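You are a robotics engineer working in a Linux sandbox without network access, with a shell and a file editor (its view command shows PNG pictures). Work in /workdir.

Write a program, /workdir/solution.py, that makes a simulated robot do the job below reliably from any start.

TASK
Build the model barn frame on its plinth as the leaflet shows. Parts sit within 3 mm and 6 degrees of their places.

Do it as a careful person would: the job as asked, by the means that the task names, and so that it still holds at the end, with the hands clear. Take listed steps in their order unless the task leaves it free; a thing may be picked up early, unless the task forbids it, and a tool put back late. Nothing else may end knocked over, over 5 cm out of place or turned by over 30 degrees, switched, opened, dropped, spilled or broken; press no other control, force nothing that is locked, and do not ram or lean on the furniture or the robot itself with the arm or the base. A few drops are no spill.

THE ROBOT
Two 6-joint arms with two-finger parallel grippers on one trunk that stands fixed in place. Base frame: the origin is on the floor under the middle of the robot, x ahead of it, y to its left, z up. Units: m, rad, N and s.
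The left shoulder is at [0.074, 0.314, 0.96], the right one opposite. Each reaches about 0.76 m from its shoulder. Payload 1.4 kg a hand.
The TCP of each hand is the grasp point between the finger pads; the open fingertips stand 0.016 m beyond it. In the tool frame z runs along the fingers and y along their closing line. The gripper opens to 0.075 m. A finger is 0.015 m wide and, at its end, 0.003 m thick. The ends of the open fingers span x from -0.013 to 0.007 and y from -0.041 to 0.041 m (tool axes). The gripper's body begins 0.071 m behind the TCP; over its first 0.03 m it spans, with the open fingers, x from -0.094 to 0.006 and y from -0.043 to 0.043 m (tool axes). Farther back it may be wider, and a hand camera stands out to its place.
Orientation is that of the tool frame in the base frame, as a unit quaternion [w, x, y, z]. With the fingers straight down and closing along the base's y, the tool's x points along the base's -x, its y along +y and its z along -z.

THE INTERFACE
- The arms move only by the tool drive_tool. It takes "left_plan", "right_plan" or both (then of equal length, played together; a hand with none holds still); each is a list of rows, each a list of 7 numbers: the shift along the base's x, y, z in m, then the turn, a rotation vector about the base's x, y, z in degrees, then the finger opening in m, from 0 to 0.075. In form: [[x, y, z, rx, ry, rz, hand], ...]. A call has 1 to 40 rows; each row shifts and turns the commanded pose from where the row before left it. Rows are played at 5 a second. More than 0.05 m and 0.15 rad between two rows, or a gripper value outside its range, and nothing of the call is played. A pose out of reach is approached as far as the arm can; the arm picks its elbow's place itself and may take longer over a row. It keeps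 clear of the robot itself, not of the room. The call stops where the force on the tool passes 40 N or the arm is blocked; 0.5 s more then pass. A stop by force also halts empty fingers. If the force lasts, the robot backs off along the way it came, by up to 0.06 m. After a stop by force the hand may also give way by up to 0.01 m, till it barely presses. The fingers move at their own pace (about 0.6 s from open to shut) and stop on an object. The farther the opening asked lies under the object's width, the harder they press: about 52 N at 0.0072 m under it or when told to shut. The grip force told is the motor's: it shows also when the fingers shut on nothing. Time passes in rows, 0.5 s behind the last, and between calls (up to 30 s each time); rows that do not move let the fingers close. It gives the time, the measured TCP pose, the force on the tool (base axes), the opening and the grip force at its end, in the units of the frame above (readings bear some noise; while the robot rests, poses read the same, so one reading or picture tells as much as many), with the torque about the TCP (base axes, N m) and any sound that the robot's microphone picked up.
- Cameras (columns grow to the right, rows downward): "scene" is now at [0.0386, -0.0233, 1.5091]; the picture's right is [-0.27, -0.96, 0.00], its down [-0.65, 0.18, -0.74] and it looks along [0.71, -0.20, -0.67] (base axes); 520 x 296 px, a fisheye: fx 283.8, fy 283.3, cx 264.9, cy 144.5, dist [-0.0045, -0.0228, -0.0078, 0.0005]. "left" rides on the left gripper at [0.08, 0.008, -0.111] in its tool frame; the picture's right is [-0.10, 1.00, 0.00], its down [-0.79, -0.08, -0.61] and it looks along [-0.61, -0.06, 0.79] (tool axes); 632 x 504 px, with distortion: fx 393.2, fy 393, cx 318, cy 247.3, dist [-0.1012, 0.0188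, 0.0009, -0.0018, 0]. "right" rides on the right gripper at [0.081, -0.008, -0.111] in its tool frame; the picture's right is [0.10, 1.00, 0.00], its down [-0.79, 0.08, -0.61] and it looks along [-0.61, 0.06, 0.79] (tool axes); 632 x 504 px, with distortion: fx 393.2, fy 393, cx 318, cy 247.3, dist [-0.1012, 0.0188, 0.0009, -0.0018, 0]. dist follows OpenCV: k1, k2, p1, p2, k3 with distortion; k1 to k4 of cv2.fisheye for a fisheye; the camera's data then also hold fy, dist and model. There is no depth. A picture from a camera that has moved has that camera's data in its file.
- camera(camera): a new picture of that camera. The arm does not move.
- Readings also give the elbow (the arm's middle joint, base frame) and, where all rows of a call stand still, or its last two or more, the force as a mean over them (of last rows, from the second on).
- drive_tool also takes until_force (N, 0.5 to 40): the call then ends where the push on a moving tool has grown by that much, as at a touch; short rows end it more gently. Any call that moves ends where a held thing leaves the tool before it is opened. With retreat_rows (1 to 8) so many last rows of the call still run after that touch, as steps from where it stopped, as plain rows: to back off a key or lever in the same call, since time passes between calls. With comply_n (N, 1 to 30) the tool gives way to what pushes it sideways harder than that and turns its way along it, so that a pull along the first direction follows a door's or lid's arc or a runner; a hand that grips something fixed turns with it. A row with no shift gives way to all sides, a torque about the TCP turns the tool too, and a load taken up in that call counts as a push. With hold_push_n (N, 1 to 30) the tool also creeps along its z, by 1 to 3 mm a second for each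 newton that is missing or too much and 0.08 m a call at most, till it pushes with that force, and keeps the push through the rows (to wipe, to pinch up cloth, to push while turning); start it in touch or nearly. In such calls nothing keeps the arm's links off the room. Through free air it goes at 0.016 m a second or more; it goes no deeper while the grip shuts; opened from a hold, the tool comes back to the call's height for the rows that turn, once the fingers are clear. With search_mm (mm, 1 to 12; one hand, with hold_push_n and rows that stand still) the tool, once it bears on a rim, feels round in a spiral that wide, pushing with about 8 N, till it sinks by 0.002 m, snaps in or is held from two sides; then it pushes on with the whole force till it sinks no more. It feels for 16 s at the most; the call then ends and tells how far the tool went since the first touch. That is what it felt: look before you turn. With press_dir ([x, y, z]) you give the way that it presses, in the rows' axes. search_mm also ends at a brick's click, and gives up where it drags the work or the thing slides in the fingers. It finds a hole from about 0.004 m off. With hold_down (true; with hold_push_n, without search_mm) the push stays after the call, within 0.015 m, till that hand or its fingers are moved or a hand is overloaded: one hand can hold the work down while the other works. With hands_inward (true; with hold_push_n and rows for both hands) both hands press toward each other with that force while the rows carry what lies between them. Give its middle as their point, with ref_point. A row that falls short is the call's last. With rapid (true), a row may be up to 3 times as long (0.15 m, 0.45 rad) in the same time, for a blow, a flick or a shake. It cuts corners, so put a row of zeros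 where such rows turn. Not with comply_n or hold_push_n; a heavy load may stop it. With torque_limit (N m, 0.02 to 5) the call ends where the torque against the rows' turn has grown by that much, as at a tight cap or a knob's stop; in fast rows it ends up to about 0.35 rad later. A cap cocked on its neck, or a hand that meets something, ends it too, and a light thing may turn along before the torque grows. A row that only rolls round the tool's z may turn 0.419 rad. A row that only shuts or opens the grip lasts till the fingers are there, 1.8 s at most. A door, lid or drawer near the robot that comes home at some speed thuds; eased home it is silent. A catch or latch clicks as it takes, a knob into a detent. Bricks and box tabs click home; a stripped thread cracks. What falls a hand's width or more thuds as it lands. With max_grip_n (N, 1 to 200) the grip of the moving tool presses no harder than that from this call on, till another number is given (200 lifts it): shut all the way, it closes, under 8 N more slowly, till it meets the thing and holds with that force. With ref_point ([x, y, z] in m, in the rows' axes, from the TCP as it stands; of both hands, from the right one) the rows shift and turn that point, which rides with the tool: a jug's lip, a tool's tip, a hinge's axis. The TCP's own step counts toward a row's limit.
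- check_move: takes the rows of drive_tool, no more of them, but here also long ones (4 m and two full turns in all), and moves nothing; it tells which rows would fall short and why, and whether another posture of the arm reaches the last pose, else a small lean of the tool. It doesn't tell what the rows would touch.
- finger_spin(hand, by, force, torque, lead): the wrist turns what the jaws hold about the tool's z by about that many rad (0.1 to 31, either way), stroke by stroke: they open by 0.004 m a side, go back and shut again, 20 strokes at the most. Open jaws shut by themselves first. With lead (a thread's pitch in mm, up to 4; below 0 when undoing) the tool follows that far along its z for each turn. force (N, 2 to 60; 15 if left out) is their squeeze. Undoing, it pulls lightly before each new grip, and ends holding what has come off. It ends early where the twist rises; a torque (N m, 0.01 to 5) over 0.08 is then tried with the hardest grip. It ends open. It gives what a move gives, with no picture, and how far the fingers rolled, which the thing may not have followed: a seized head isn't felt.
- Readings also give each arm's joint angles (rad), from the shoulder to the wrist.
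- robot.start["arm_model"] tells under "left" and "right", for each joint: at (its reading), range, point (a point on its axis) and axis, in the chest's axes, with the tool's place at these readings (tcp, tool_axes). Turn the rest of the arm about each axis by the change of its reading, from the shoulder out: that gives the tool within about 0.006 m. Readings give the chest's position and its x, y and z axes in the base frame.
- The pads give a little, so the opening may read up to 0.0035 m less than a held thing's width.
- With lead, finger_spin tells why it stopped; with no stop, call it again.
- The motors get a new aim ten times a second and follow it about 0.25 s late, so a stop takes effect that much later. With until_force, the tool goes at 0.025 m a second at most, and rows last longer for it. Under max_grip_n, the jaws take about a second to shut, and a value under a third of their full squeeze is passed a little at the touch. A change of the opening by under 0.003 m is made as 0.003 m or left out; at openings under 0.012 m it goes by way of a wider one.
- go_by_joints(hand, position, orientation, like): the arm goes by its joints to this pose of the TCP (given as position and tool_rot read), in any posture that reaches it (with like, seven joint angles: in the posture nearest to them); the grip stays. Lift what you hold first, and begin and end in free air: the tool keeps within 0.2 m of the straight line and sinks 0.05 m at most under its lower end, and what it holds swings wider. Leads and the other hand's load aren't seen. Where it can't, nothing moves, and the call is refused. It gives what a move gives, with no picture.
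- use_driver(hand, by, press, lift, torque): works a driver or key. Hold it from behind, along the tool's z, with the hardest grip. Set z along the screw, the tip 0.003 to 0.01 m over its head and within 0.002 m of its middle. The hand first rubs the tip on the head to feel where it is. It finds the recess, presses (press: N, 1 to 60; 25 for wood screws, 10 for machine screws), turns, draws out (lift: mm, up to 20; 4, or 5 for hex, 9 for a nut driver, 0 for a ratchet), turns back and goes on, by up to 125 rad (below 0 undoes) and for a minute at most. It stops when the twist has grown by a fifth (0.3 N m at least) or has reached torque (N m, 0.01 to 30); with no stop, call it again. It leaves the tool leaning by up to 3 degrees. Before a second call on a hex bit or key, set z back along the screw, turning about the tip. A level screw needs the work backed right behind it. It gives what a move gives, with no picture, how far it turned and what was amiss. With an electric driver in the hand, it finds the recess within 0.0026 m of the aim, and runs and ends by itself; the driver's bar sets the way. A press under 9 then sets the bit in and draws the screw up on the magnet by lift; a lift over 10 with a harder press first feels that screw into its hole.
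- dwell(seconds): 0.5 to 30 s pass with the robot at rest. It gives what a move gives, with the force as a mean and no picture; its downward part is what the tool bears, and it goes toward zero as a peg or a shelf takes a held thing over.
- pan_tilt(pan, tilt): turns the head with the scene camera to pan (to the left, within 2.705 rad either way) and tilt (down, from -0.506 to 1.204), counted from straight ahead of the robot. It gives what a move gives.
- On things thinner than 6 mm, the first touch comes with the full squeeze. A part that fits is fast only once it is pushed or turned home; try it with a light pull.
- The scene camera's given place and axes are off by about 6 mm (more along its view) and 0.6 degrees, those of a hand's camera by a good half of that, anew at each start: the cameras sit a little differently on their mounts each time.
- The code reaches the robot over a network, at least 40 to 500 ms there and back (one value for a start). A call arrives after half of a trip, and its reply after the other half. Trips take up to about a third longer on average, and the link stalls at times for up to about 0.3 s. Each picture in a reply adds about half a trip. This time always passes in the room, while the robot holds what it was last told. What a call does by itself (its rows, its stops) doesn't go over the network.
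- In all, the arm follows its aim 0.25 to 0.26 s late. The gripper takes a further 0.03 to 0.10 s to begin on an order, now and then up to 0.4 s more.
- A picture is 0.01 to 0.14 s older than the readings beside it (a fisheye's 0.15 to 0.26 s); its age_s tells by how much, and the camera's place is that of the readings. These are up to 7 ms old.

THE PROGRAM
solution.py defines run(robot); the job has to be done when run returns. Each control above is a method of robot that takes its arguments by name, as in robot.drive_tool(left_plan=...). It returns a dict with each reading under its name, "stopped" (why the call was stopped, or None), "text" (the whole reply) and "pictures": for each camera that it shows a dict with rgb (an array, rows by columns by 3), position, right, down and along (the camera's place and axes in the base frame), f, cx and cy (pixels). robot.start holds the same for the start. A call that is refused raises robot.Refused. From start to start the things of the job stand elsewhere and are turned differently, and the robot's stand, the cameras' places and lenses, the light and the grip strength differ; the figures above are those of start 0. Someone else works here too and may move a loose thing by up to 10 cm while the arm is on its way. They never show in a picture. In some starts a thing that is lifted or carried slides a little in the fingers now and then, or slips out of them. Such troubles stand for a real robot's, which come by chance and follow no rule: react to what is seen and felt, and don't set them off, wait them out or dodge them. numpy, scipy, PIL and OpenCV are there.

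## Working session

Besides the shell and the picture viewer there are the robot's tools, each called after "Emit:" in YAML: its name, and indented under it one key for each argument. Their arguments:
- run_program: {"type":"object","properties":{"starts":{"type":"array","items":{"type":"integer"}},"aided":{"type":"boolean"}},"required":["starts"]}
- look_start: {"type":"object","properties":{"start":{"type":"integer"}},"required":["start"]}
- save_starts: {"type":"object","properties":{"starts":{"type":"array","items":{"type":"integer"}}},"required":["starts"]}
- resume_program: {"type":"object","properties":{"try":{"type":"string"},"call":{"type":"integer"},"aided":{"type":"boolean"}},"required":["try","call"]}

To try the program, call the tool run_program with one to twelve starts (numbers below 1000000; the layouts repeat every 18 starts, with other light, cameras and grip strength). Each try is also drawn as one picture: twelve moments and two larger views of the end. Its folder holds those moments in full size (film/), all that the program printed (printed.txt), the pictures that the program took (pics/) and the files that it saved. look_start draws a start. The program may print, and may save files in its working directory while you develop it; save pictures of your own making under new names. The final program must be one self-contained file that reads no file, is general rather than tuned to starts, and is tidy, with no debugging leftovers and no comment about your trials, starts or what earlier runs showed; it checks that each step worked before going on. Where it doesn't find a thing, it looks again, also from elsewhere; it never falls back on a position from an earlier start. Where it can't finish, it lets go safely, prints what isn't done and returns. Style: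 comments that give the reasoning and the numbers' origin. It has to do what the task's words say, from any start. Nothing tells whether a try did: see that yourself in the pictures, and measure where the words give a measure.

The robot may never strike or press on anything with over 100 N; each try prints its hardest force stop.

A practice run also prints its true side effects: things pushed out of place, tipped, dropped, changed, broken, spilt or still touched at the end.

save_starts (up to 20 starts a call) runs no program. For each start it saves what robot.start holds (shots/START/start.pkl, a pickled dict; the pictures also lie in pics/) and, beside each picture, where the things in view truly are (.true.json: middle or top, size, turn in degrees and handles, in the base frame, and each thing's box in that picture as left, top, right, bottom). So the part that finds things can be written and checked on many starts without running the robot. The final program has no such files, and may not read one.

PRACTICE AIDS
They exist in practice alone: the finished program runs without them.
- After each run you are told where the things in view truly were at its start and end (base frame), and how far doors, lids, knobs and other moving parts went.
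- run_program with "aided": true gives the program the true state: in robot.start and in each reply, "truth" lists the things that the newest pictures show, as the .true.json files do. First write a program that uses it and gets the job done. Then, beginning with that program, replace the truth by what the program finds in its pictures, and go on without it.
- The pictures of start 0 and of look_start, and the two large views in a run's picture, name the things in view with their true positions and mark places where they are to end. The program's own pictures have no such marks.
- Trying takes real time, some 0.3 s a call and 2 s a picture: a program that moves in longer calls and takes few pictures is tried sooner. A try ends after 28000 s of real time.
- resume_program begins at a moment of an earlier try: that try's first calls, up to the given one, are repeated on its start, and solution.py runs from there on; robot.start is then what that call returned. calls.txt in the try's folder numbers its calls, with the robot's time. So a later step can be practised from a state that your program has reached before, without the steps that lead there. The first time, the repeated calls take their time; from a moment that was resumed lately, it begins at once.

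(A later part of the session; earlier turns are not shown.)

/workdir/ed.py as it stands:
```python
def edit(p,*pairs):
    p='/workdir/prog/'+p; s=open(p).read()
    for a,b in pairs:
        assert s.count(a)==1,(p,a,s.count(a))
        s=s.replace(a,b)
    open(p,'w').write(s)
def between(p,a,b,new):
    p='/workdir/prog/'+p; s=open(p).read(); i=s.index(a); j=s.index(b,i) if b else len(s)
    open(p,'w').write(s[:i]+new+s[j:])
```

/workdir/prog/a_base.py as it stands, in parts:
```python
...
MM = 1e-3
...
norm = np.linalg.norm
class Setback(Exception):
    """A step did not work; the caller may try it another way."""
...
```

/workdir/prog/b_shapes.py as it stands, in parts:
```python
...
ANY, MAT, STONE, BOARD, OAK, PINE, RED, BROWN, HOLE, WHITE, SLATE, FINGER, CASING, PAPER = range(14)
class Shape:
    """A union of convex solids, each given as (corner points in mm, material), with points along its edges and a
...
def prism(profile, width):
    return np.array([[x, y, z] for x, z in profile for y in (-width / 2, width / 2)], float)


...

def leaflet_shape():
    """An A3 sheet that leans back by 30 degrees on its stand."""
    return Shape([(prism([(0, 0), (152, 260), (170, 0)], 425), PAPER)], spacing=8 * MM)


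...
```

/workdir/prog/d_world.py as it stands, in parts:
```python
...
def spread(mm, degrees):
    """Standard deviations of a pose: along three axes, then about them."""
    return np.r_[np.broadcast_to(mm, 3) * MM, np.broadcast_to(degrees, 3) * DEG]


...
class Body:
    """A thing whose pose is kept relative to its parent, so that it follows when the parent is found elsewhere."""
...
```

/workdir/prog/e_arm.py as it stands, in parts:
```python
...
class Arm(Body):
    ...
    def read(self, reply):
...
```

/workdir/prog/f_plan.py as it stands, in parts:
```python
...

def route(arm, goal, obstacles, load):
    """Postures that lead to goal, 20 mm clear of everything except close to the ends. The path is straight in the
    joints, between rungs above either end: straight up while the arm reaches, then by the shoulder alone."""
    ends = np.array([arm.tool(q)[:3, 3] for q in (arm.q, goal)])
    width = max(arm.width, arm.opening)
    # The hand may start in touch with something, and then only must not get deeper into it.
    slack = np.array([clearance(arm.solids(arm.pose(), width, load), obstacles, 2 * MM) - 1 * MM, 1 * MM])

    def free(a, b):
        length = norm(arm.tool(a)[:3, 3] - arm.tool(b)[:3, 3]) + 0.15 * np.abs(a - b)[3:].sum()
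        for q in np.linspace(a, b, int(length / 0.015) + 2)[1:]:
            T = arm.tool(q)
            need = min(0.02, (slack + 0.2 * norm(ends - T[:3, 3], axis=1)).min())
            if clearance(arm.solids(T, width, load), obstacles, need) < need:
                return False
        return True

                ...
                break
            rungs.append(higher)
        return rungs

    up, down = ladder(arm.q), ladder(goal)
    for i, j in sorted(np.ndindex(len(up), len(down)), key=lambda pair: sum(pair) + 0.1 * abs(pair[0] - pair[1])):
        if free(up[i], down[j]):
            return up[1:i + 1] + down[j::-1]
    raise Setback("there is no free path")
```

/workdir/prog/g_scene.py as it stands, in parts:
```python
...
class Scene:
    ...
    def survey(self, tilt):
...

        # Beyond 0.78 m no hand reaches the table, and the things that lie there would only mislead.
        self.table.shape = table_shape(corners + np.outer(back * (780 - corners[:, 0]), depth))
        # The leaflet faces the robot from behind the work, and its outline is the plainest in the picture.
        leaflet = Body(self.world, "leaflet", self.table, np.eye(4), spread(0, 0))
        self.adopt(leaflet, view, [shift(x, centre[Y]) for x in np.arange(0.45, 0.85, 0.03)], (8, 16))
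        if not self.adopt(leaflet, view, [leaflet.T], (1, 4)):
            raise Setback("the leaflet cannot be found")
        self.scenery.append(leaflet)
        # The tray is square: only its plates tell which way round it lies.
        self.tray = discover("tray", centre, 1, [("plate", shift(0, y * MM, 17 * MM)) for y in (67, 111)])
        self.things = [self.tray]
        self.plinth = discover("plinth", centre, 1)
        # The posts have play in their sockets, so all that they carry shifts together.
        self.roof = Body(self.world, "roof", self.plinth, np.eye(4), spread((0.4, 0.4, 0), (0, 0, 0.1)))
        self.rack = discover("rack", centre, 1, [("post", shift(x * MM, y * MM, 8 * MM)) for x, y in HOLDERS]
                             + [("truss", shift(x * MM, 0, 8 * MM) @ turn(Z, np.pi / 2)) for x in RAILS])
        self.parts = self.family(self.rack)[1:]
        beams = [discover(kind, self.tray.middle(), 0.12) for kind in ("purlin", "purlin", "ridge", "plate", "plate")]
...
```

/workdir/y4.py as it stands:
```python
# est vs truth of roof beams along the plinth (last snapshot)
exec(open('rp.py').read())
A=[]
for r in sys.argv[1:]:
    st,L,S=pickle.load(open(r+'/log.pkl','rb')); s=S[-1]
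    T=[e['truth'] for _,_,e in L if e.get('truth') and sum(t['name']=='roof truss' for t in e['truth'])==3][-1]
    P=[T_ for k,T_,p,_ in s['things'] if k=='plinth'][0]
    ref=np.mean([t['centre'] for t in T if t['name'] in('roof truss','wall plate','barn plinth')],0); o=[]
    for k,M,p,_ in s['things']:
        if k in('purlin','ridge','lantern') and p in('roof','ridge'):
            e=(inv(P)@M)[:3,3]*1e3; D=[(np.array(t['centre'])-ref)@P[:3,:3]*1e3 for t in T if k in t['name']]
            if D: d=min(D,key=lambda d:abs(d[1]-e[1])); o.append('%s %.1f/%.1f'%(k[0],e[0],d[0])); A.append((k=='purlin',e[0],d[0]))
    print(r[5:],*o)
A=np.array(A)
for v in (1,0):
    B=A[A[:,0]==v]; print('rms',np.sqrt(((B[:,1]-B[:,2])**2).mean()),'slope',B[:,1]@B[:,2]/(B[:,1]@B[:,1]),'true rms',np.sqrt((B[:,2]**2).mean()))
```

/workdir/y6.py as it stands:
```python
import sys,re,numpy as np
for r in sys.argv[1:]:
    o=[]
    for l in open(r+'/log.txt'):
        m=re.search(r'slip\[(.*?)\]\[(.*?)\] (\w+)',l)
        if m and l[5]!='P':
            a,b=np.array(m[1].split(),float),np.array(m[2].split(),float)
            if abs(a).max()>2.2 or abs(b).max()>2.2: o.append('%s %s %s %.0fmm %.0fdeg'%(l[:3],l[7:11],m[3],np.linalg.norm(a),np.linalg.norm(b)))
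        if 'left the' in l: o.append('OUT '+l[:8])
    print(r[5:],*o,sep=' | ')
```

```bash
cd /workdir; cat > tmp/e.py <<'E'
exec(open('ed.py').read())
edit('f_plan.py',('''def route(arm, goal, obstacles, load):
    """Postures that lead to goal, 20 mm clear of everything except close to the ends. The path is straight in the
    joints, between rungs above either end: straight up while the arm reaches, then by the shoulder alone."""
''','''def route(arm, goal, obstacles, load, flare=0.2):
    """Postures that lead to goal. The room kept round the path flares out from its ends to 20 mm. The path is straight
    in the joints, between rungs above either end: straight up while the arm reaches, then by the shoulder alone."""
'''),('''(slack + 0.2 * norm(ends''','''(slack + flare * norm(ends'''),
('''    raise Setback("there is no free path")''','''    if flare > 0.1:
        return route(arm, goal, obstacles, load, 0.05)
    raise Setback("there is no free path")'''))
edit('b_shapes.py',('''def leaflet_shape():
    """An A3 sheet that leans back by 30 degrees on its stand."""
    return Shape([(prism([(0, 0), (152, 260), (170, 0)], 425), PAPER)], spacing=8 * MM)''','''def leaflet_shape(margin=0):
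    """An A3 sheet that leans back by 30 degrees on its stand."""
    return Shape([(prism([(-margin, 0), (152 - margin, 260), (170, 0)], 425 + 2 * margin), PAPER)], spacing=8 * MM)'''))
edit('g_scene.py',('''        self.scenery.append(leaflet)
''','''        self.scenery.append(leaflet)
        self.bounds.append(Body(self.world, "leaflet", leaflet, np.eye(4), spread(0, 0), leaflet_shape(margin=10)))
'''))
E
python3 tmp/e.py; ./mk.sh
```

```text
(no output)
```

Emit:
run_program:
  starts: [100,101,102,103,104,105,106,107,108,109]
  aided: true

```text
start 100: the program ran to its end; ended at 1070 s after 462 calls; force stops 0; side effects: none; picture: runs/021_start100/film.png
truly, at the start (base frame, m): barn plinth middle [0.592, 0.012, 0.755], turned -105.0 degrees; barn post middle [0.428, 0.315, 0.805], turned -90.0 degrees; barn post middle [0.428, 0.26, 0.805], turned -90.0 degrees; barn post middle [0.428, 0.205, 0.805], turned -90.0 degrees; barn post middle [0.476, 0.315, 0.805], turned -90.0 degrees; barn post middle [0.476, 0.26, 0.805], turned -90.0 degrees; barn post middle [0.476, 0.205, 0.805], turned -90.0 degrees; wall plate middle [0.54, -0.164, 0.762], turned 0.0 degrees; wall plate middle [0.54, -0.208, 0.762], turned 0.0 degrees; roof truss middle [0.54, 0.26, 0.782], turned -90.0 degrees; roof truss middle [0.595, 0.26, 0.782], turned -90.0 degrees; roof truss middle [0.65, 0.26, 0.782], turned -90.0 degrees; roof purlin middle [0.54, -0.25, 0.765], turned 0.0 degrees; roof purlin middle [0.54, -0.29, 0.765], turned 0.0 degrees; ridge beam middle [0.589, -0.352, 0.759], turned 180.0 degrees; roof lantern middle [0.565, -0.398, 0.772], turned -127.0 degrees
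truly, at the end (base frame, m): barn plinth middle [0.445, -0.011, 0.755], turned -90.0 degrees; barn post middle [0.493, -0.107, 0.811], turned -90.0 degrees; barn post middle [0.494, -0.011, 0.811], turned -91.0 degrees; barn post middle [0.397, -0.106, 0.811], turned 180.0 degrees; barn post middle [0.494, 0.085, 0.811], turned -90.0 degrees; barn post middle [0.398, -0.011, 0.811], turned -90.0 degrees; barn post middle [0.398, 0.085, 0.811], turned -90.0 degrees; wall plate middle [0.398, -0.011, 0.855], turned 90.0 degrees; wall plate middle [0.493, -0.011, 0.855], turned 90.0 degrees; roof truss middle [0.445, -0.107, 0.894], turned 180.0 degrees; roof truss middle [0.446, -0.011, 0.894], turned 180.0 degrees; roof truss middle [0.446, 0.086, 0.894], turned 180.0 degrees; roof purlin middle [0.408, -0.011, 0.902], turned 90.0 degrees; roof purlin middle [0.484, -0.011, 0.902], turned 90.0 degrees; ridge beam middle [0.446, -0.01, 0.931], turned -90.0 degrees; roof lantern middle [0.446, -0.011, 0.957], turned -90.0 degrees
!verified 204 purlin [ 539.  -288.3  755.9] yaw -0 up [-0. -0.  1.] (5.6s)
The frame is built.
calls 462 pics 171 legs 16 cpu 106

start 101: the program ran to its end; ended at 948 s after 429 calls; force stops 0; side effects: none; picture: runs/021_start101/film.png
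truly, at the start (base frame, m): barn plinth middle [0.487, 0.061, 0.755], turned -83.0 degrees; barn post middle [0.328, 0.365, 0.805], turned -90.0 degrees; barn post middle [0.328, 0.31, 0.805], turned -90.0 degrees; barn post middle [0.328, 0.255, 0.805], turned -90.0 degrees; barn post middle [0.376, 0.365, 0.805], turned -90.0 degrees; barn post middle [0.376, 0.31, 0.805], turned -90.0 degrees; barn post middle [0.376, 0.255, 0.805], turned -90.0 degrees; wall plate middle [0.44, -0.114, 0.762], turned 0.0 degrees; wall plate middle [0.44, -0.158, 0.762], turned 0.0 degrees; roof truss middle [0.44, 0.31, 0.782], turned -90.0 degrees; roof truss middle [0.495, 0.31, 0.782], turned -90.0 degrees; roof truss middle [0.55, 0.31, 0.782], turned -90.0 degrees; roof purlin middle [0.44, -0.2, 0.765], turned 0.0 degrees; roof purlin middle [0.44, -0.24, 0.765], turned 0.0 degrees; ridge beam middle [0.489, -0.312, 0.759], turned 22.0 degrees; roof lantern middle [0.306, -0.389, 0.754], turned 76.0 degrees
truly, at the end (base frame, m): barn plinth middle [0.338, 0.044, 0.755], turned -91.0 degrees; barn post middle [0.386, 0.044, 0.811], turned 90.0 degrees; barn post middle [0.385, -0.052, 0.811], turned 179.0 degrees; barn post middle [0.289, -0.051, 0.811], turned -1.0 degrees; barn post middle [0.291, 0.141, 0.811], turned 89.0 degrees; barn post middle [0.387, 0.14, 0.811], turned -91.0 degrees; barn post middle [0.29, 0.045, 0.811], turned 0.0 degrees; wall plate middle [0.29, 0.045, 0.855], turned 89.0 degrees; wall plate middle [0.386, 0.043, 0.855], turned 90.0 degrees; roof truss middle [0.337, -0.052, 0.894], turned 180.0 degrees; roof truss middle [0.338, 0.045, 0.894], turned 180.0 degrees; roof truss middle [0.338, 0.14, 0.894], turned 180.0 degrees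; roof purlin middle [0.3, 0.045, 0.902], turned 90.0 degrees; roof purlin middle [0.376, 0.043, 0.902], turned 89.0 degrees; ridge beam middle [0.338, 0.044, 0.931], turned 90.0 degrees; roof lantern middle [0.337, 0.045, 0.957], turned -90.0 degrees
!at 392 there is no free path
The frame is built.
calls 429 pics 159 legs 17 cpu 96

start 102: the program ran to its end; ended at 1056 s after 471 calls; force stops 0; side effects: none; picture: runs/021_start102/film.png
truly, at the start (base frame, m): barn plinth middle [0.515, 0.014, 0.755], turned -94.0 degrees; barn post middle [0.385, 0.317, 0.805], turned -87.0 degrees; barn post middle [0.388, 0.262, 0.805], turned -87.0 degrees; barn post middle [0.39, 0.207, 0.805], turned -87.0 degrees; barn post middle [0.433, 0.32, 0.805], turned -87.0 degrees; barn post middle [0.436, 0.265, 0.805], turned -87.0 degrees; barn post middle [0.438, 0.21, 0.805], turned -87.0 degrees; wall plate middle [0.484, -0.167, 0.762], turned -3.0 degrees; wall plate middle [0.481, -0.21, 0.762], turned -3.0 degrees; roof truss middle [0.5, 0.268, 0.782], turned -87.0 degrees; roof truss middle [0.554, 0.271, 0.782], turned -87.0 degrees; roof truss middle [0.609, 0.274, 0.782], turned -87.0 degrees; roof purlin middle [0.478, -0.252, 0.765], turned -3.0 degrees; roof purlin middle [0.476, -0.292, 0.765], turned -3.0 degrees; ridge beam middle [0.473, -0.333, 0.768], turned -3.0 degrees; roof lantern middle [0.471, -0.437, 0.754], turned 32.0 degrees
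truly, at the end (base frame, m): barn plinth middle [0.397, 0.003, 0.755], turned -94.0 degrees; barn post middle [0.438, -0.096, 0.811], turned -94.0 degrees; barn post middle [0.445, 0.0, 0.811], turned -94.0 degrees; barn post middle [0.342, -0.089, 0.811], turned 176.0 degrees; barn post middle [0.452, 0.096, 0.811], turned 86.0 degrees; barn post middle [0.349, 0.007, 0.811], turned -94.0 degrees; barn post middle [0.356, 0.102, 0.811], turned -94.0 degrees; wall plate middle [0.349, 0.006, 0.855], turned 86.0 degrees; wall plate middle [0.445, -0.001, 0.855], turned 86.0 degrees; roof truss middle [0.391, -0.092, 0.894], turned 176.0 degrees; roof truss middle [0.397, 0.004, 0.894], turned 176.0 degrees; roof truss middle [0.404, 0.1, 0.894], turned 176.0 degrees; roof purlin middle [0.36, 0.005, 0.902], turned 86.0 degrees; roof purlin middle [0.435, 0.0, 0.902], turned 86.0 degrees; ridge beam middle [0.398, 0.004, 0.931], turned 86.0 degrees; roof lantern middle [0.398, 0.004, 0.957], turned 86.0 degrees
!at 429 the lantern is not where it was
!verified 442 lantern [ 365.4 -426.2  753.4] yaw 23 up [0.  1.  0.1] (6.5s)
The frame is built.
calls 471 pics 177 legs 17 cpu 100

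start 103: the program ran to its end; ended at 1076 s after 507 calls; force stops 0; side effects: none; picture: runs/021_start103/film.png
truly, at the start (base frame, m): barn plinth middle [0.471, 0.072, 0.755], turned -91.0 degrees; barn post middle [0.343, 0.36, 0.805], turned -91.0 degrees; barn post middle [0.342, 0.305, 0.805], turned -91.0 degrees; barn post middle [0.341, 0.25, 0.805], turned -91.0 degrees; barn post middle [0.391, 0.359, 0.805], turned -91.0 degrees; barn post middle [0.39, 0.304, 0.805], turned -91.0 degrees; barn post middle [0.389, 0.249, 0.805], turned -91.0 degrees; wall plate middle [0.44, -0.114, 0.762], turned 0.0 degrees; wall plate middle [0.44, -0.158, 0.762], turned 0.0 degrees; roof truss middle [0.454, 0.303, 0.782], turned -91.0 degrees; roof truss middle [0.509, 0.302, 0.782], turned -91.0 degrees; roof truss middle [0.564, 0.301, 0.782], turned -91.0 degrees; roof purlin middle [0.44, -0.2, 0.765], turned 0.0 degrees; roof purlin middle [0.44, -0.24, 0.765], turned 0.0 degrees; ridge beam middle [0.44, -0.281, 0.768], turned 0.0 degrees; roof lantern middle [0.262, -0.359, 0.754], turned 113.0 degrees
truly, at the end (base frame, m): barn plinth middle [0.334, 0.056, 0.755], turned -90.0 degrees; barn post middle [0.382, 0.055, 0.811], turned 89.0 degrees; barn post middle [0.381, -0.04, 0.811], turned -91.0 degrees; barn post middle [0.285, -0.04, 0.811], turned 0.0 degrees; barn post middle [0.286, 0.153, 0.811], turned 90.0 degrees; barn post middle [0.383, 0.152, 0.811], turned 90.0 degrees; barn post middle [0.286, 0.056, 0.811], turned 0.0 degrees; wall plate middle [0.286, 0.056, 0.855], turned 90.0 degrees; wall plate middle [0.382, 0.055, 0.855], turned 89.0 degrees; roof truss middle [0.333, -0.04, 0.894], turned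 180.0 degrees; roof truss middle [0.334, 0.056, 0.894], turned 180.0 degrees; roof truss middle [0.334, 0.153, 0.894], turned 179.0 degrees; roof purlin middle [0.296, 0.056, 0.902], turned 90.0 degrees; roof purlin middle [0.372, 0.056, 0.902], turned 90.0 degrees; ridge beam middle [0.334, 0.056, 0.931], turned 90.0 degrees; roof lantern middle [0.334, 0.057, 0.957], turned -90.0 degrees
The frame is built.
calls 507 pics 187 legs 18 cpu 104

start 104: the program ran to its end; ended at 14 s after 8 calls; force stops 0; side effects: none; picture: runs/021_start104/film.png
truly, at the start (base frame, m): barn plinth middle [0.471, 0.12, 0.755], turned -84.0 degrees; barn post middle [0.328, 0.415, 0.805], turned -90.0 degrees; barn post middle [0.328, 0.36, 0.805], turned -90.0 degrees; barn post middle [0.328, 0.305, 0.805], turned -90.0 degrees; barn post middle [0.376, 0.415, 0.805], turned -90.0 degrees; barn post middle [0.376, 0.36, 0.805], turned -90.0 degrees; barn post middle [0.376, 0.305, 0.805], turned -90.0 degrees; wall plate middle [0.44, -0.064, 0.762], turned 0.0 degrees; wall plate middle [0.44, -0.108, 0.762], turned 0.0 degrees; roof truss middle [0.44, 0.36, 0.782], turned -90.0 degrees; roof truss middle [0.495, 0.36, 0.782], turned -90.0 degrees; roof truss middle [0.55, 0.36, 0.782], turned -90.0 degrees; roof purlin middle [0.44, -0.15, 0.765], turned 0.0 degrees; roof purlin middle [0.44, -0.19, 0.765], turned 0.0 degrees; ridge beam middle [0.44, -0.231, 0.768], turned 0.0 degrees; roof lantern middle [0.491, -0.283, 0.772], turned -152.0 degrees
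truly, at the end (base frame, m): barn plinth middle [0.471, 0.12, 0.755], turned -84.0 degrees; barn post middle [0.328, 0.415, 0.805], turned -90.0 degrees; barn post middle [0.328, 0.36, 0.805], turned -90.0 degrees; barn post middle [0.328, 0.305, 0.805], turned -90.0 degrees; barn post middle [0.376, 0.415, 0.805], turned -90.0 degrees; barn post middle [0.376, 0.36, 0.805], turned -90.0 degrees; barn post middle [0.376, 0.305, 0.805], turned -90.0 degrees; wall plate middle [0.44, -0.064, 0.762], turned 0.0 degrees; wall plate middle [0.44, -0.108, 0.762], turned 0.0 degrees; roof truss middle [0.44, 0.36, 0.782], turned -90.0 degrees; roof truss middle [0.495, 0.36, 0.782], turned -90.0 degrees; roof truss middle [0.55, 0.36, 0.782], turned -90.0 degrees; roof purlin middle [0.44, -0.15, 0.765], turned 0.0 degrees; roof purlin middle [0.44, -0.19, 0.765], turned 0.0 degrees; ridge beam middle [0.44, -0.231, 0.768], turned 0.0 degrees; roof lantern middle [0.491, -0.283, 0.772], turned -152.0 degrees
!at 4 the table is not in sight
!at 6 the table is not in sight
!at 8 the table is not in sight
Not finished: the parts cannot all be found. Not in place: 6 x post, 2 x plate, 3 x truss, 2 x purli
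calls 8 pics 3 legs 0 cpu 0

start 105: the program ran to its end; ended at 1020 s after 452 calls; force stops 0; side effects: none; picture: runs/021_start105/film.png
truly, at the start (base frame, m): barn plinth middle [0.508, 0.06, 0.755], turned 172.0 degrees; barn post middle [0.39, 0.365, 0.805], turned -94.0 degrees; barn post middle [0.386, 0.31, 0.805], turned -94.0 degrees; barn post middle [0.381, 0.255, 0.805], turned -94.0 degrees; barn post middle [0.438, 0.362, 0.805], turned -94.0 degrees; barn post middle [0.434, 0.307, 0.805], turned -94.0 degrees; barn post middle [0.429, 0.252, 0.805], turned -94.0 degrees; wall plate middle [0.478, -0.115, 0.762], turned 5.0 degrees; wall plate middle [0.482, -0.159, 0.762], turned 5.0 degrees; roof truss middle [0.497, 0.302, 0.782], turned -94.0 degrees; roof truss middle [0.552, 0.298, 0.782], turned -94.0 degrees; roof truss middle [0.607, 0.294, 0.782], turned -94.0 degrees; roof purlin middle [0.477, -0.19, 0.765], turned -177.0 degrees; roof purlin middle [0.49, -0.24, 0.765], turned 5.0 degrees; ridge beam middle [0.494, -0.281, 0.768], turned 5.0 degrees; roof lantern middle [0.419, -0.388, 0.754], turned 14.0 degrees
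truly, at the end (base frame, m): barn plinth middle [0.389, 0.051, 0.755], turned 89.0 degrees; barn post middle [0.339, -0.044, 0.811], turned 179.0 degrees; barn post middle [0.435, -0.046, 0.811], turned -91.0 degrees; barn post middle [0.437, 0.05, 0.811], turned -91.0 degrees; barn post middle [0.342, 0.148, 0.811], turned -91.0 degrees; barn post middle [0.341, 0.052, 0.811], turned -91.0 degrees; barn post middle [0.438, 0.146, 0.811], turned -91.0 degrees; wall plate middle [0.341, 0.052, 0.855], turned 89.0 degrees; wall plate middle [0.437, 0.05, 0.855], turned 89.0 degrees; roof truss middle [0.387, -0.045, 0.894], turned 179.0 degrees; roof truss middle [0.389, 0.051, 0.894], turned 179.0 degrees; roof truss middle [0.391, 0.148, 0.894], turned 179.0 degrees; roof purlin middle [0.427, 0.05, 0.902], turned -91.0 degrees; roof purlin middle [0.351, 0.052, 0.902], turned 89.0 degrees; ridge beam middle [0.389, 0.051, 0.931], turned 89.0 degrees; roof lantern middle [0.389, 0.051, 0.957], turned 89.0 degrees
The frame is built.
calls 452 pics 161 legs 16 cpu 94

start 106: the program ran to its end; ended at 1065 s after 447 calls; force stops 0; side effects: none; picture: runs/021_start106/film.png
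truly, at the start (base frame, m): barn plinth middle [0.494, 0.166, 0.755], turned -98.0 degrees; barn post middle [0.328, 0.465, 0.805], turned -90.0 degrees; barn post middle [0.328, 0.41, 0.805], turned -90.0 degrees; barn post middle [0.328, 0.355, 0.805], turned -90.0 degrees; barn post middle [0.376, 0.465, 0.805], turned -90.0 degrees; barn post middle [0.376, 0.41, 0.805], turned -90.0 degrees; barn post middle [0.376, 0.355, 0.805], turned -90.0 degrees; wall plate middle [0.422, -0.011, 0.762], turned -2.0 degrees; wall plate middle [0.421, -0.055, 0.762], turned -2.0 degrees; roof truss middle [0.44, 0.41, 0.782], turned -90.0 degrees; roof truss middle [0.495, 0.41, 0.782], turned -90.0 degrees; roof truss middle [0.55, 0.41, 0.782], turned -90.0 degrees; roof purlin middle [0.419, -0.097, 0.765], turned -2.0 degrees; roof purlin middle [0.418, -0.137, 0.765], turned -2.0 degrees; ridge beam middle [0.436, -0.262, 0.751], turned 178.0 degrees; roof lantern middle [0.477, -0.223, 0.772], turned 144.0 degrees
truly, at the end (base frame, m): barn plinth middle [0.353, 0.162, 0.755], turned -97.0 degrees; barn post middle [0.413, 0.251, 0.811], turned 83.0 degrees; barn post middle [0.4, 0.156, 0.811], turned 83.0 degrees; barn post middle [0.389, 0.061, 0.811], turned 83.0 degrees; barn post middle [0.317, 0.264, 0.811], turned 83.0 degrees; barn post middle [0.305, 0.168, 0.811], turned 83.0 degrees; barn post middle [0.293, 0.073, 0.811], turned 83.0 degrees; wall plate middle [0.401, 0.156, 0.855], turned -97.0 degrees; wall plate middle [0.305, 0.168, 0.855], turned -97.0 degrees; roof truss middle [0.341, 0.067, 0.894], turned 173.0 degrees; roof truss middle [0.353, 0.163, 0.894], turned 173.0 degrees; roof truss middle [0.365, 0.258, 0.894], turned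 173.0 degrees; roof purlin middle [0.391, 0.158, 0.902], turned -97.0 degrees; roof purlin middle [0.315, 0.167, 0.902], turned 83.0 degrees; ridge beam middle [0.353, 0.161, 0.931], turned -97.0 degrees; roof lantern middle [0.353, 0.161, 0.957], turned -98.0 degrees
The frame is built.
calls 447 pics 164 legs 16 cpu 94

start 107: the program ran to its end; ended at 1144 s after 429 calls; force stops 0; side effects: none; picture: runs/021_start107/film.png
truly, at the start (base frame, m): barn plinth middle [0.453, 0.13, 0.755], turned 27.0 degrees; barn post middle [0.33, 0.421, 0.805], turned -88.0 degrees; barn post middle [0.332, 0.366, 0.805], turned -88.0 degrees; barn post middle [0.334, 0.311, 0.805], turned -88.0 degrees; barn post middle [0.378, 0.423, 0.805], turned -88.0 degrees; barn post middle [0.38, 0.368, 0.805], turned -88.0 degrees; barn post middle [0.382, 0.313, 0.805], turned -88.0 degrees; wall plate middle [0.464, -0.062, 0.762], turned -6.0 degrees; wall plate middle [0.459, -0.106, 0.762], turned -6.0 degrees; roof truss middle [0.444, 0.37, 0.782], turned -88.0 degrees; roof truss middle [0.499, 0.373, 0.782], turned -88.0 degrees; roof truss middle [0.554, 0.375, 0.782], turned -88.0 degrees; roof purlin middle [0.454, -0.148, 0.765], turned -6.0 degrees; roof purlin middle [0.45, -0.188, 0.765], turned -6.0 degrees; ridge beam middle [0.502, -0.24, 0.764], turned 170.0 degrees; roof lantern middle [0.383, -0.283, 0.772], turned -101.0 degrees
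truly, at the end (base frame, m): barn plinth middle [0.34, 0.113, 0.755], turned 87.0 degrees; barn post middle [0.287, 0.019, 0.811], turned 177.0 degrees; barn post middle [0.388, 0.11, 0.811], turned 87.0 degrees; barn post middle [0.384, 0.015, 0.811], turned 177.0 degrees; barn post middle [0.296, 0.211, 0.811], turned 87.0 degrees; barn post middle [0.292, 0.115, 0.811], turned 87.0 degrees; barn post middle [0.393, 0.206, 0.811], turned -93.0 degrees; wall plate middle [0.292, 0.115, 0.855], turned 87.0 degrees; wall plate middle [0.388, 0.11, 0.855], turned 87.0 degrees; roof truss middle [0.336, 0.017, 0.894], turned 177.0 degrees; roof truss middle [0.34, 0.113, 0.894], turned 177.0 degrees; roof truss middle [0.344, 0.209, 0.894], turned 177.0 degrees; roof purlin middle [0.302, 0.116, 0.902], turned 87.0 degrees; roof purlin middle [0.378, 0.11, 0.902], turned 87.0 degrees; ridge beam middle [0.34, 0.112, 0.931], turned -93.0 degrees; roof lantern middle [0.34, 0.112, 0.957], turned -93.0 degrees
The frame is built.
calls 429 pics 155 legs 16 cpu 92

start 108: the program ran to its end; ended at 960 s after 413 calls; force stops 0; side effects: none; picture: runs/021_start108/film.png
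truly, at the start (base frame, m): barn plinth middle [0.561, 0.108, 0.755], turned -97.0 degrees; barn post middle [0.432, 0.42, 0.805], turned -90.0 degrees; barn post middle [0.432, 0.365, 0.805], turned -90.0 degrees; barn post middle [0.432, 0.31, 0.805], turned -90.0 degrees; barn post middle [0.48, 0.42, 0.805], turned -90.0 degrees; barn post middle [0.48, 0.365, 0.805], turned -90.0 degrees; barn post middle [0.48, 0.31, 0.805], turned -90.0 degrees; wall plate middle [0.547, -0.069, 0.762], turned -4.0 degrees; wall plate middle [0.544, -0.112, 0.762], turned -4.0 degrees; roof truss middle [0.544, 0.365, 0.782], turned -90.0 degrees; roof truss middle [0.599, 0.365, 0.782], turned -90.0 degrees; roof truss middle [0.654, 0.364, 0.782], turned -90.0 degrees; roof purlin middle [0.542, -0.154, 0.765], turned -4.0 degrees; roof purlin middle [0.539, -0.194, 0.765], turned -4.0 degrees; ridge beam middle [0.537, -0.235, 0.768], turned -4.0 degrees; roof lantern middle [0.405, -0.279, 0.772], turned 14.0 degrees
truly, at the end (base frame, m): barn plinth middle [0.438, 0.107, 0.755], turned -90.0 degrees; barn post middle [0.39, 0.011, 0.811], turned -90.0 degrees; barn post middle [0.486, 0.107, 0.811], turned 90.0 degrees; barn post middle [0.486, 0.011, 0.811], turned -90.0 degrees; barn post middle [0.389, 0.203, 0.811], turned -90.0 degrees; barn post middle [0.39, 0.107, 0.811], turned -90.0 degrees; barn post middle [0.485, 0.203, 0.811], turned 90.0 degrees; wall plate middle [0.39, 0.107, 0.855], turned 90.0 degrees; wall plate middle [0.486, 0.107, 0.855], turned 90.0 degrees; roof truss middle [0.439, 0.011, 0.894], turned -179.0 degrees; roof truss middle [0.438, 0.107, 0.894], turned -179.0 degrees; roof truss middle [0.437, 0.203, 0.894], turned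 -179.0 degrees; roof purlin middle [0.4, 0.106, 0.902], turned 91.0 degrees; roof purlin middle [0.476, 0.107, 0.902], turned 91.0 degrees; ridge beam middle [0.438, 0.106, 0.931], turned 91.0 degrees; roof lantern middle [0.438, 0.107, 0.957], turned 91.0 degrees
The frame is built.
calls 413 pics 150 legs 16 cpu 90

start 109: the program ran to its end; ended at 1068 s after 410 calls; force stops 0; side effects: none; picture: runs/021_start109/film.png
truly, at the start (base frame, m): barn plinth middle [0.419, 0.022, 0.755], turned -99.0 degrees; barn post middle [0.278, 0.315, 0.805], turned -90.0 degrees; barn post middle [0.278, 0.26, 0.805], turned -90.0 degrees; barn post middle [0.278, 0.205, 0.805], turned -90.0 degrees; barn post middle [0.326, 0.315, 0.805], turned -90.0 degrees; barn post middle [0.326, 0.26, 0.805], turned -90.0 degrees; barn post middle [0.326, 0.205, 0.805], turned -90.0 degrees; wall plate middle [0.401, -0.168, 0.762], turned 3.0 degrees; wall plate middle [0.404, -0.212, 0.762], turned 3.0 degrees; roof truss middle [0.39, 0.26, 0.782], turned -90.0 degrees; roof truss middle [0.445, 0.26, 0.782], turned -90.0 degrees; roof truss middle [0.5, 0.26, 0.782], turned -90.0 degrees; roof purlin middle [0.406, -0.254, 0.765], turned 3.0 degrees; roof purlin middle [0.408, -0.294, 0.765], turned 3.0 degrees; ridge beam middle [0.41, -0.335, 0.768], turned 3.0 degrees; roof lantern middle [0.383, -0.393, 0.772], turned -163.0 degrees
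truly, at the end (base frame, m): barn plinth middle [0.323, 0.01, 0.755], turned -99.0 degrees; barn post middle [0.356, -0.093, 0.811], turned 171.0 degrees; barn post middle [0.371, 0.003, 0.811], turned -99.0 degrees; barn post middle [0.261, -0.077, 0.811], turned -9.0 degrees; barn post middle [0.386, 0.097, 0.811], turned 81.0 degrees; barn post middle [0.276, 0.018, 0.811], turned -99.0 degrees; barn post middle [0.291, 0.112, 0.811], turned -99.0 degrees; wall plate middle [0.276, 0.017, 0.855], turned 81.0 degrees; wall plate middle [0.371, 0.002, 0.855], turned 81.0 degrees; roof truss middle [0.309, -0.085, 0.894], turned 171.0 degrees; roof truss middle [0.324, 0.01, 0.894], turned 171.0 degrees; roof truss middle [0.338, 0.104, 0.894], turned 171.0 degrees; roof purlin middle [0.286, 0.016, 0.902], turned 81.0 degrees; roof purlin middle [0.361, 0.004, 0.902], turned 81.0 degrees; ridge beam middle [0.323, 0.009, 0.931], turned 81.0 degrees; roof lantern middle [0.324, 0.009, 0.957], turned 81.0 degrees
The frame is built.
calls 410 pics 153 legs 16 cpu 91
```

```bash
cd /workdir; python3 y4.py runs/021_start10[0-35-9] | tail -12; python3 y6.py runs/021*; python3 - <<'E'
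import cv2,glob,numpy as np
r='/workdir/runs/021_start104'
fs=sorted(glob.glob(r+'/pics/*.png')); print(fs)
ims=[cv2.imread(f) for f in fs]
S=[i for i in ims if i.shape[0]==296][:2]; H=[cv2.resize(i,(520,415)) for i in ims if i.shape[0]!=296]
cv2.imwrite('/workdir/tmp/a.png',np.vstack([np.hstack(S),np.hstack(H)]))
E
```

```text
021_start100 p -0.3/-0.5 p -0.2/0.1 r 0.6/0.8 l 0.3/-0.2
021_start101 p -0.4/-0.8 p 1.1/0.5 r 0.2/-0.2 l 0.5/0.8
021_start102 p 0.4/0.9 p 0.4/0.7 r -0.6/-0.7 l -0.9/-0.7
021_start103 p 0.4/0.1 p -0.3/-0.1 r 0.1/0.0 l 0.6/1.0
021_start105 p -0.1/0.1 p -0.2/-0.4 r -0.3/-0.2 l -0.4/-0.2
021_start106 p 0.6/-0.1 p 0.3/0.4 r -1.1/-1.3 l -1.5/-1.3
021_start107 p -0.3/-1.0 p 1.6/1.3 r -0.2/-0.8 l -0.4/-0.8
021_start108 p -0.2/0.1 p 0.8/0.9 r 0.4/1.0 l 0.0/0.0
021_start109 p 0.1/0.6 p 0.5/0.0 r -0.3/-0.7 l -0.4/-0.6
rms 0.391432968124108 slope 0.824402671884766 true rms 0.6051720140567762
rms 0.3358048084256575 slope 1.1235352145209982 true rms 0.7565923674041929
021_start100
021_start101
021_start102
021_start103
021_start104
021_start105 |  77 put  post 3mm 0deg
021_start106
021_start107
021_start108
021_start109
['/workdir/runs/021_start104/pics/000_left.png', '/workdir/runs/021_start104/pics/000_right.png', '/workdir/runs/021_start104/pics/000_scene.png', '/workdir/runs/021_start104/pics/005_scene.png', '/workdir/runs/021_start104/pics/007_scene.png', '/workdir/runs/021_start104/pics/009_scene.png']
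```

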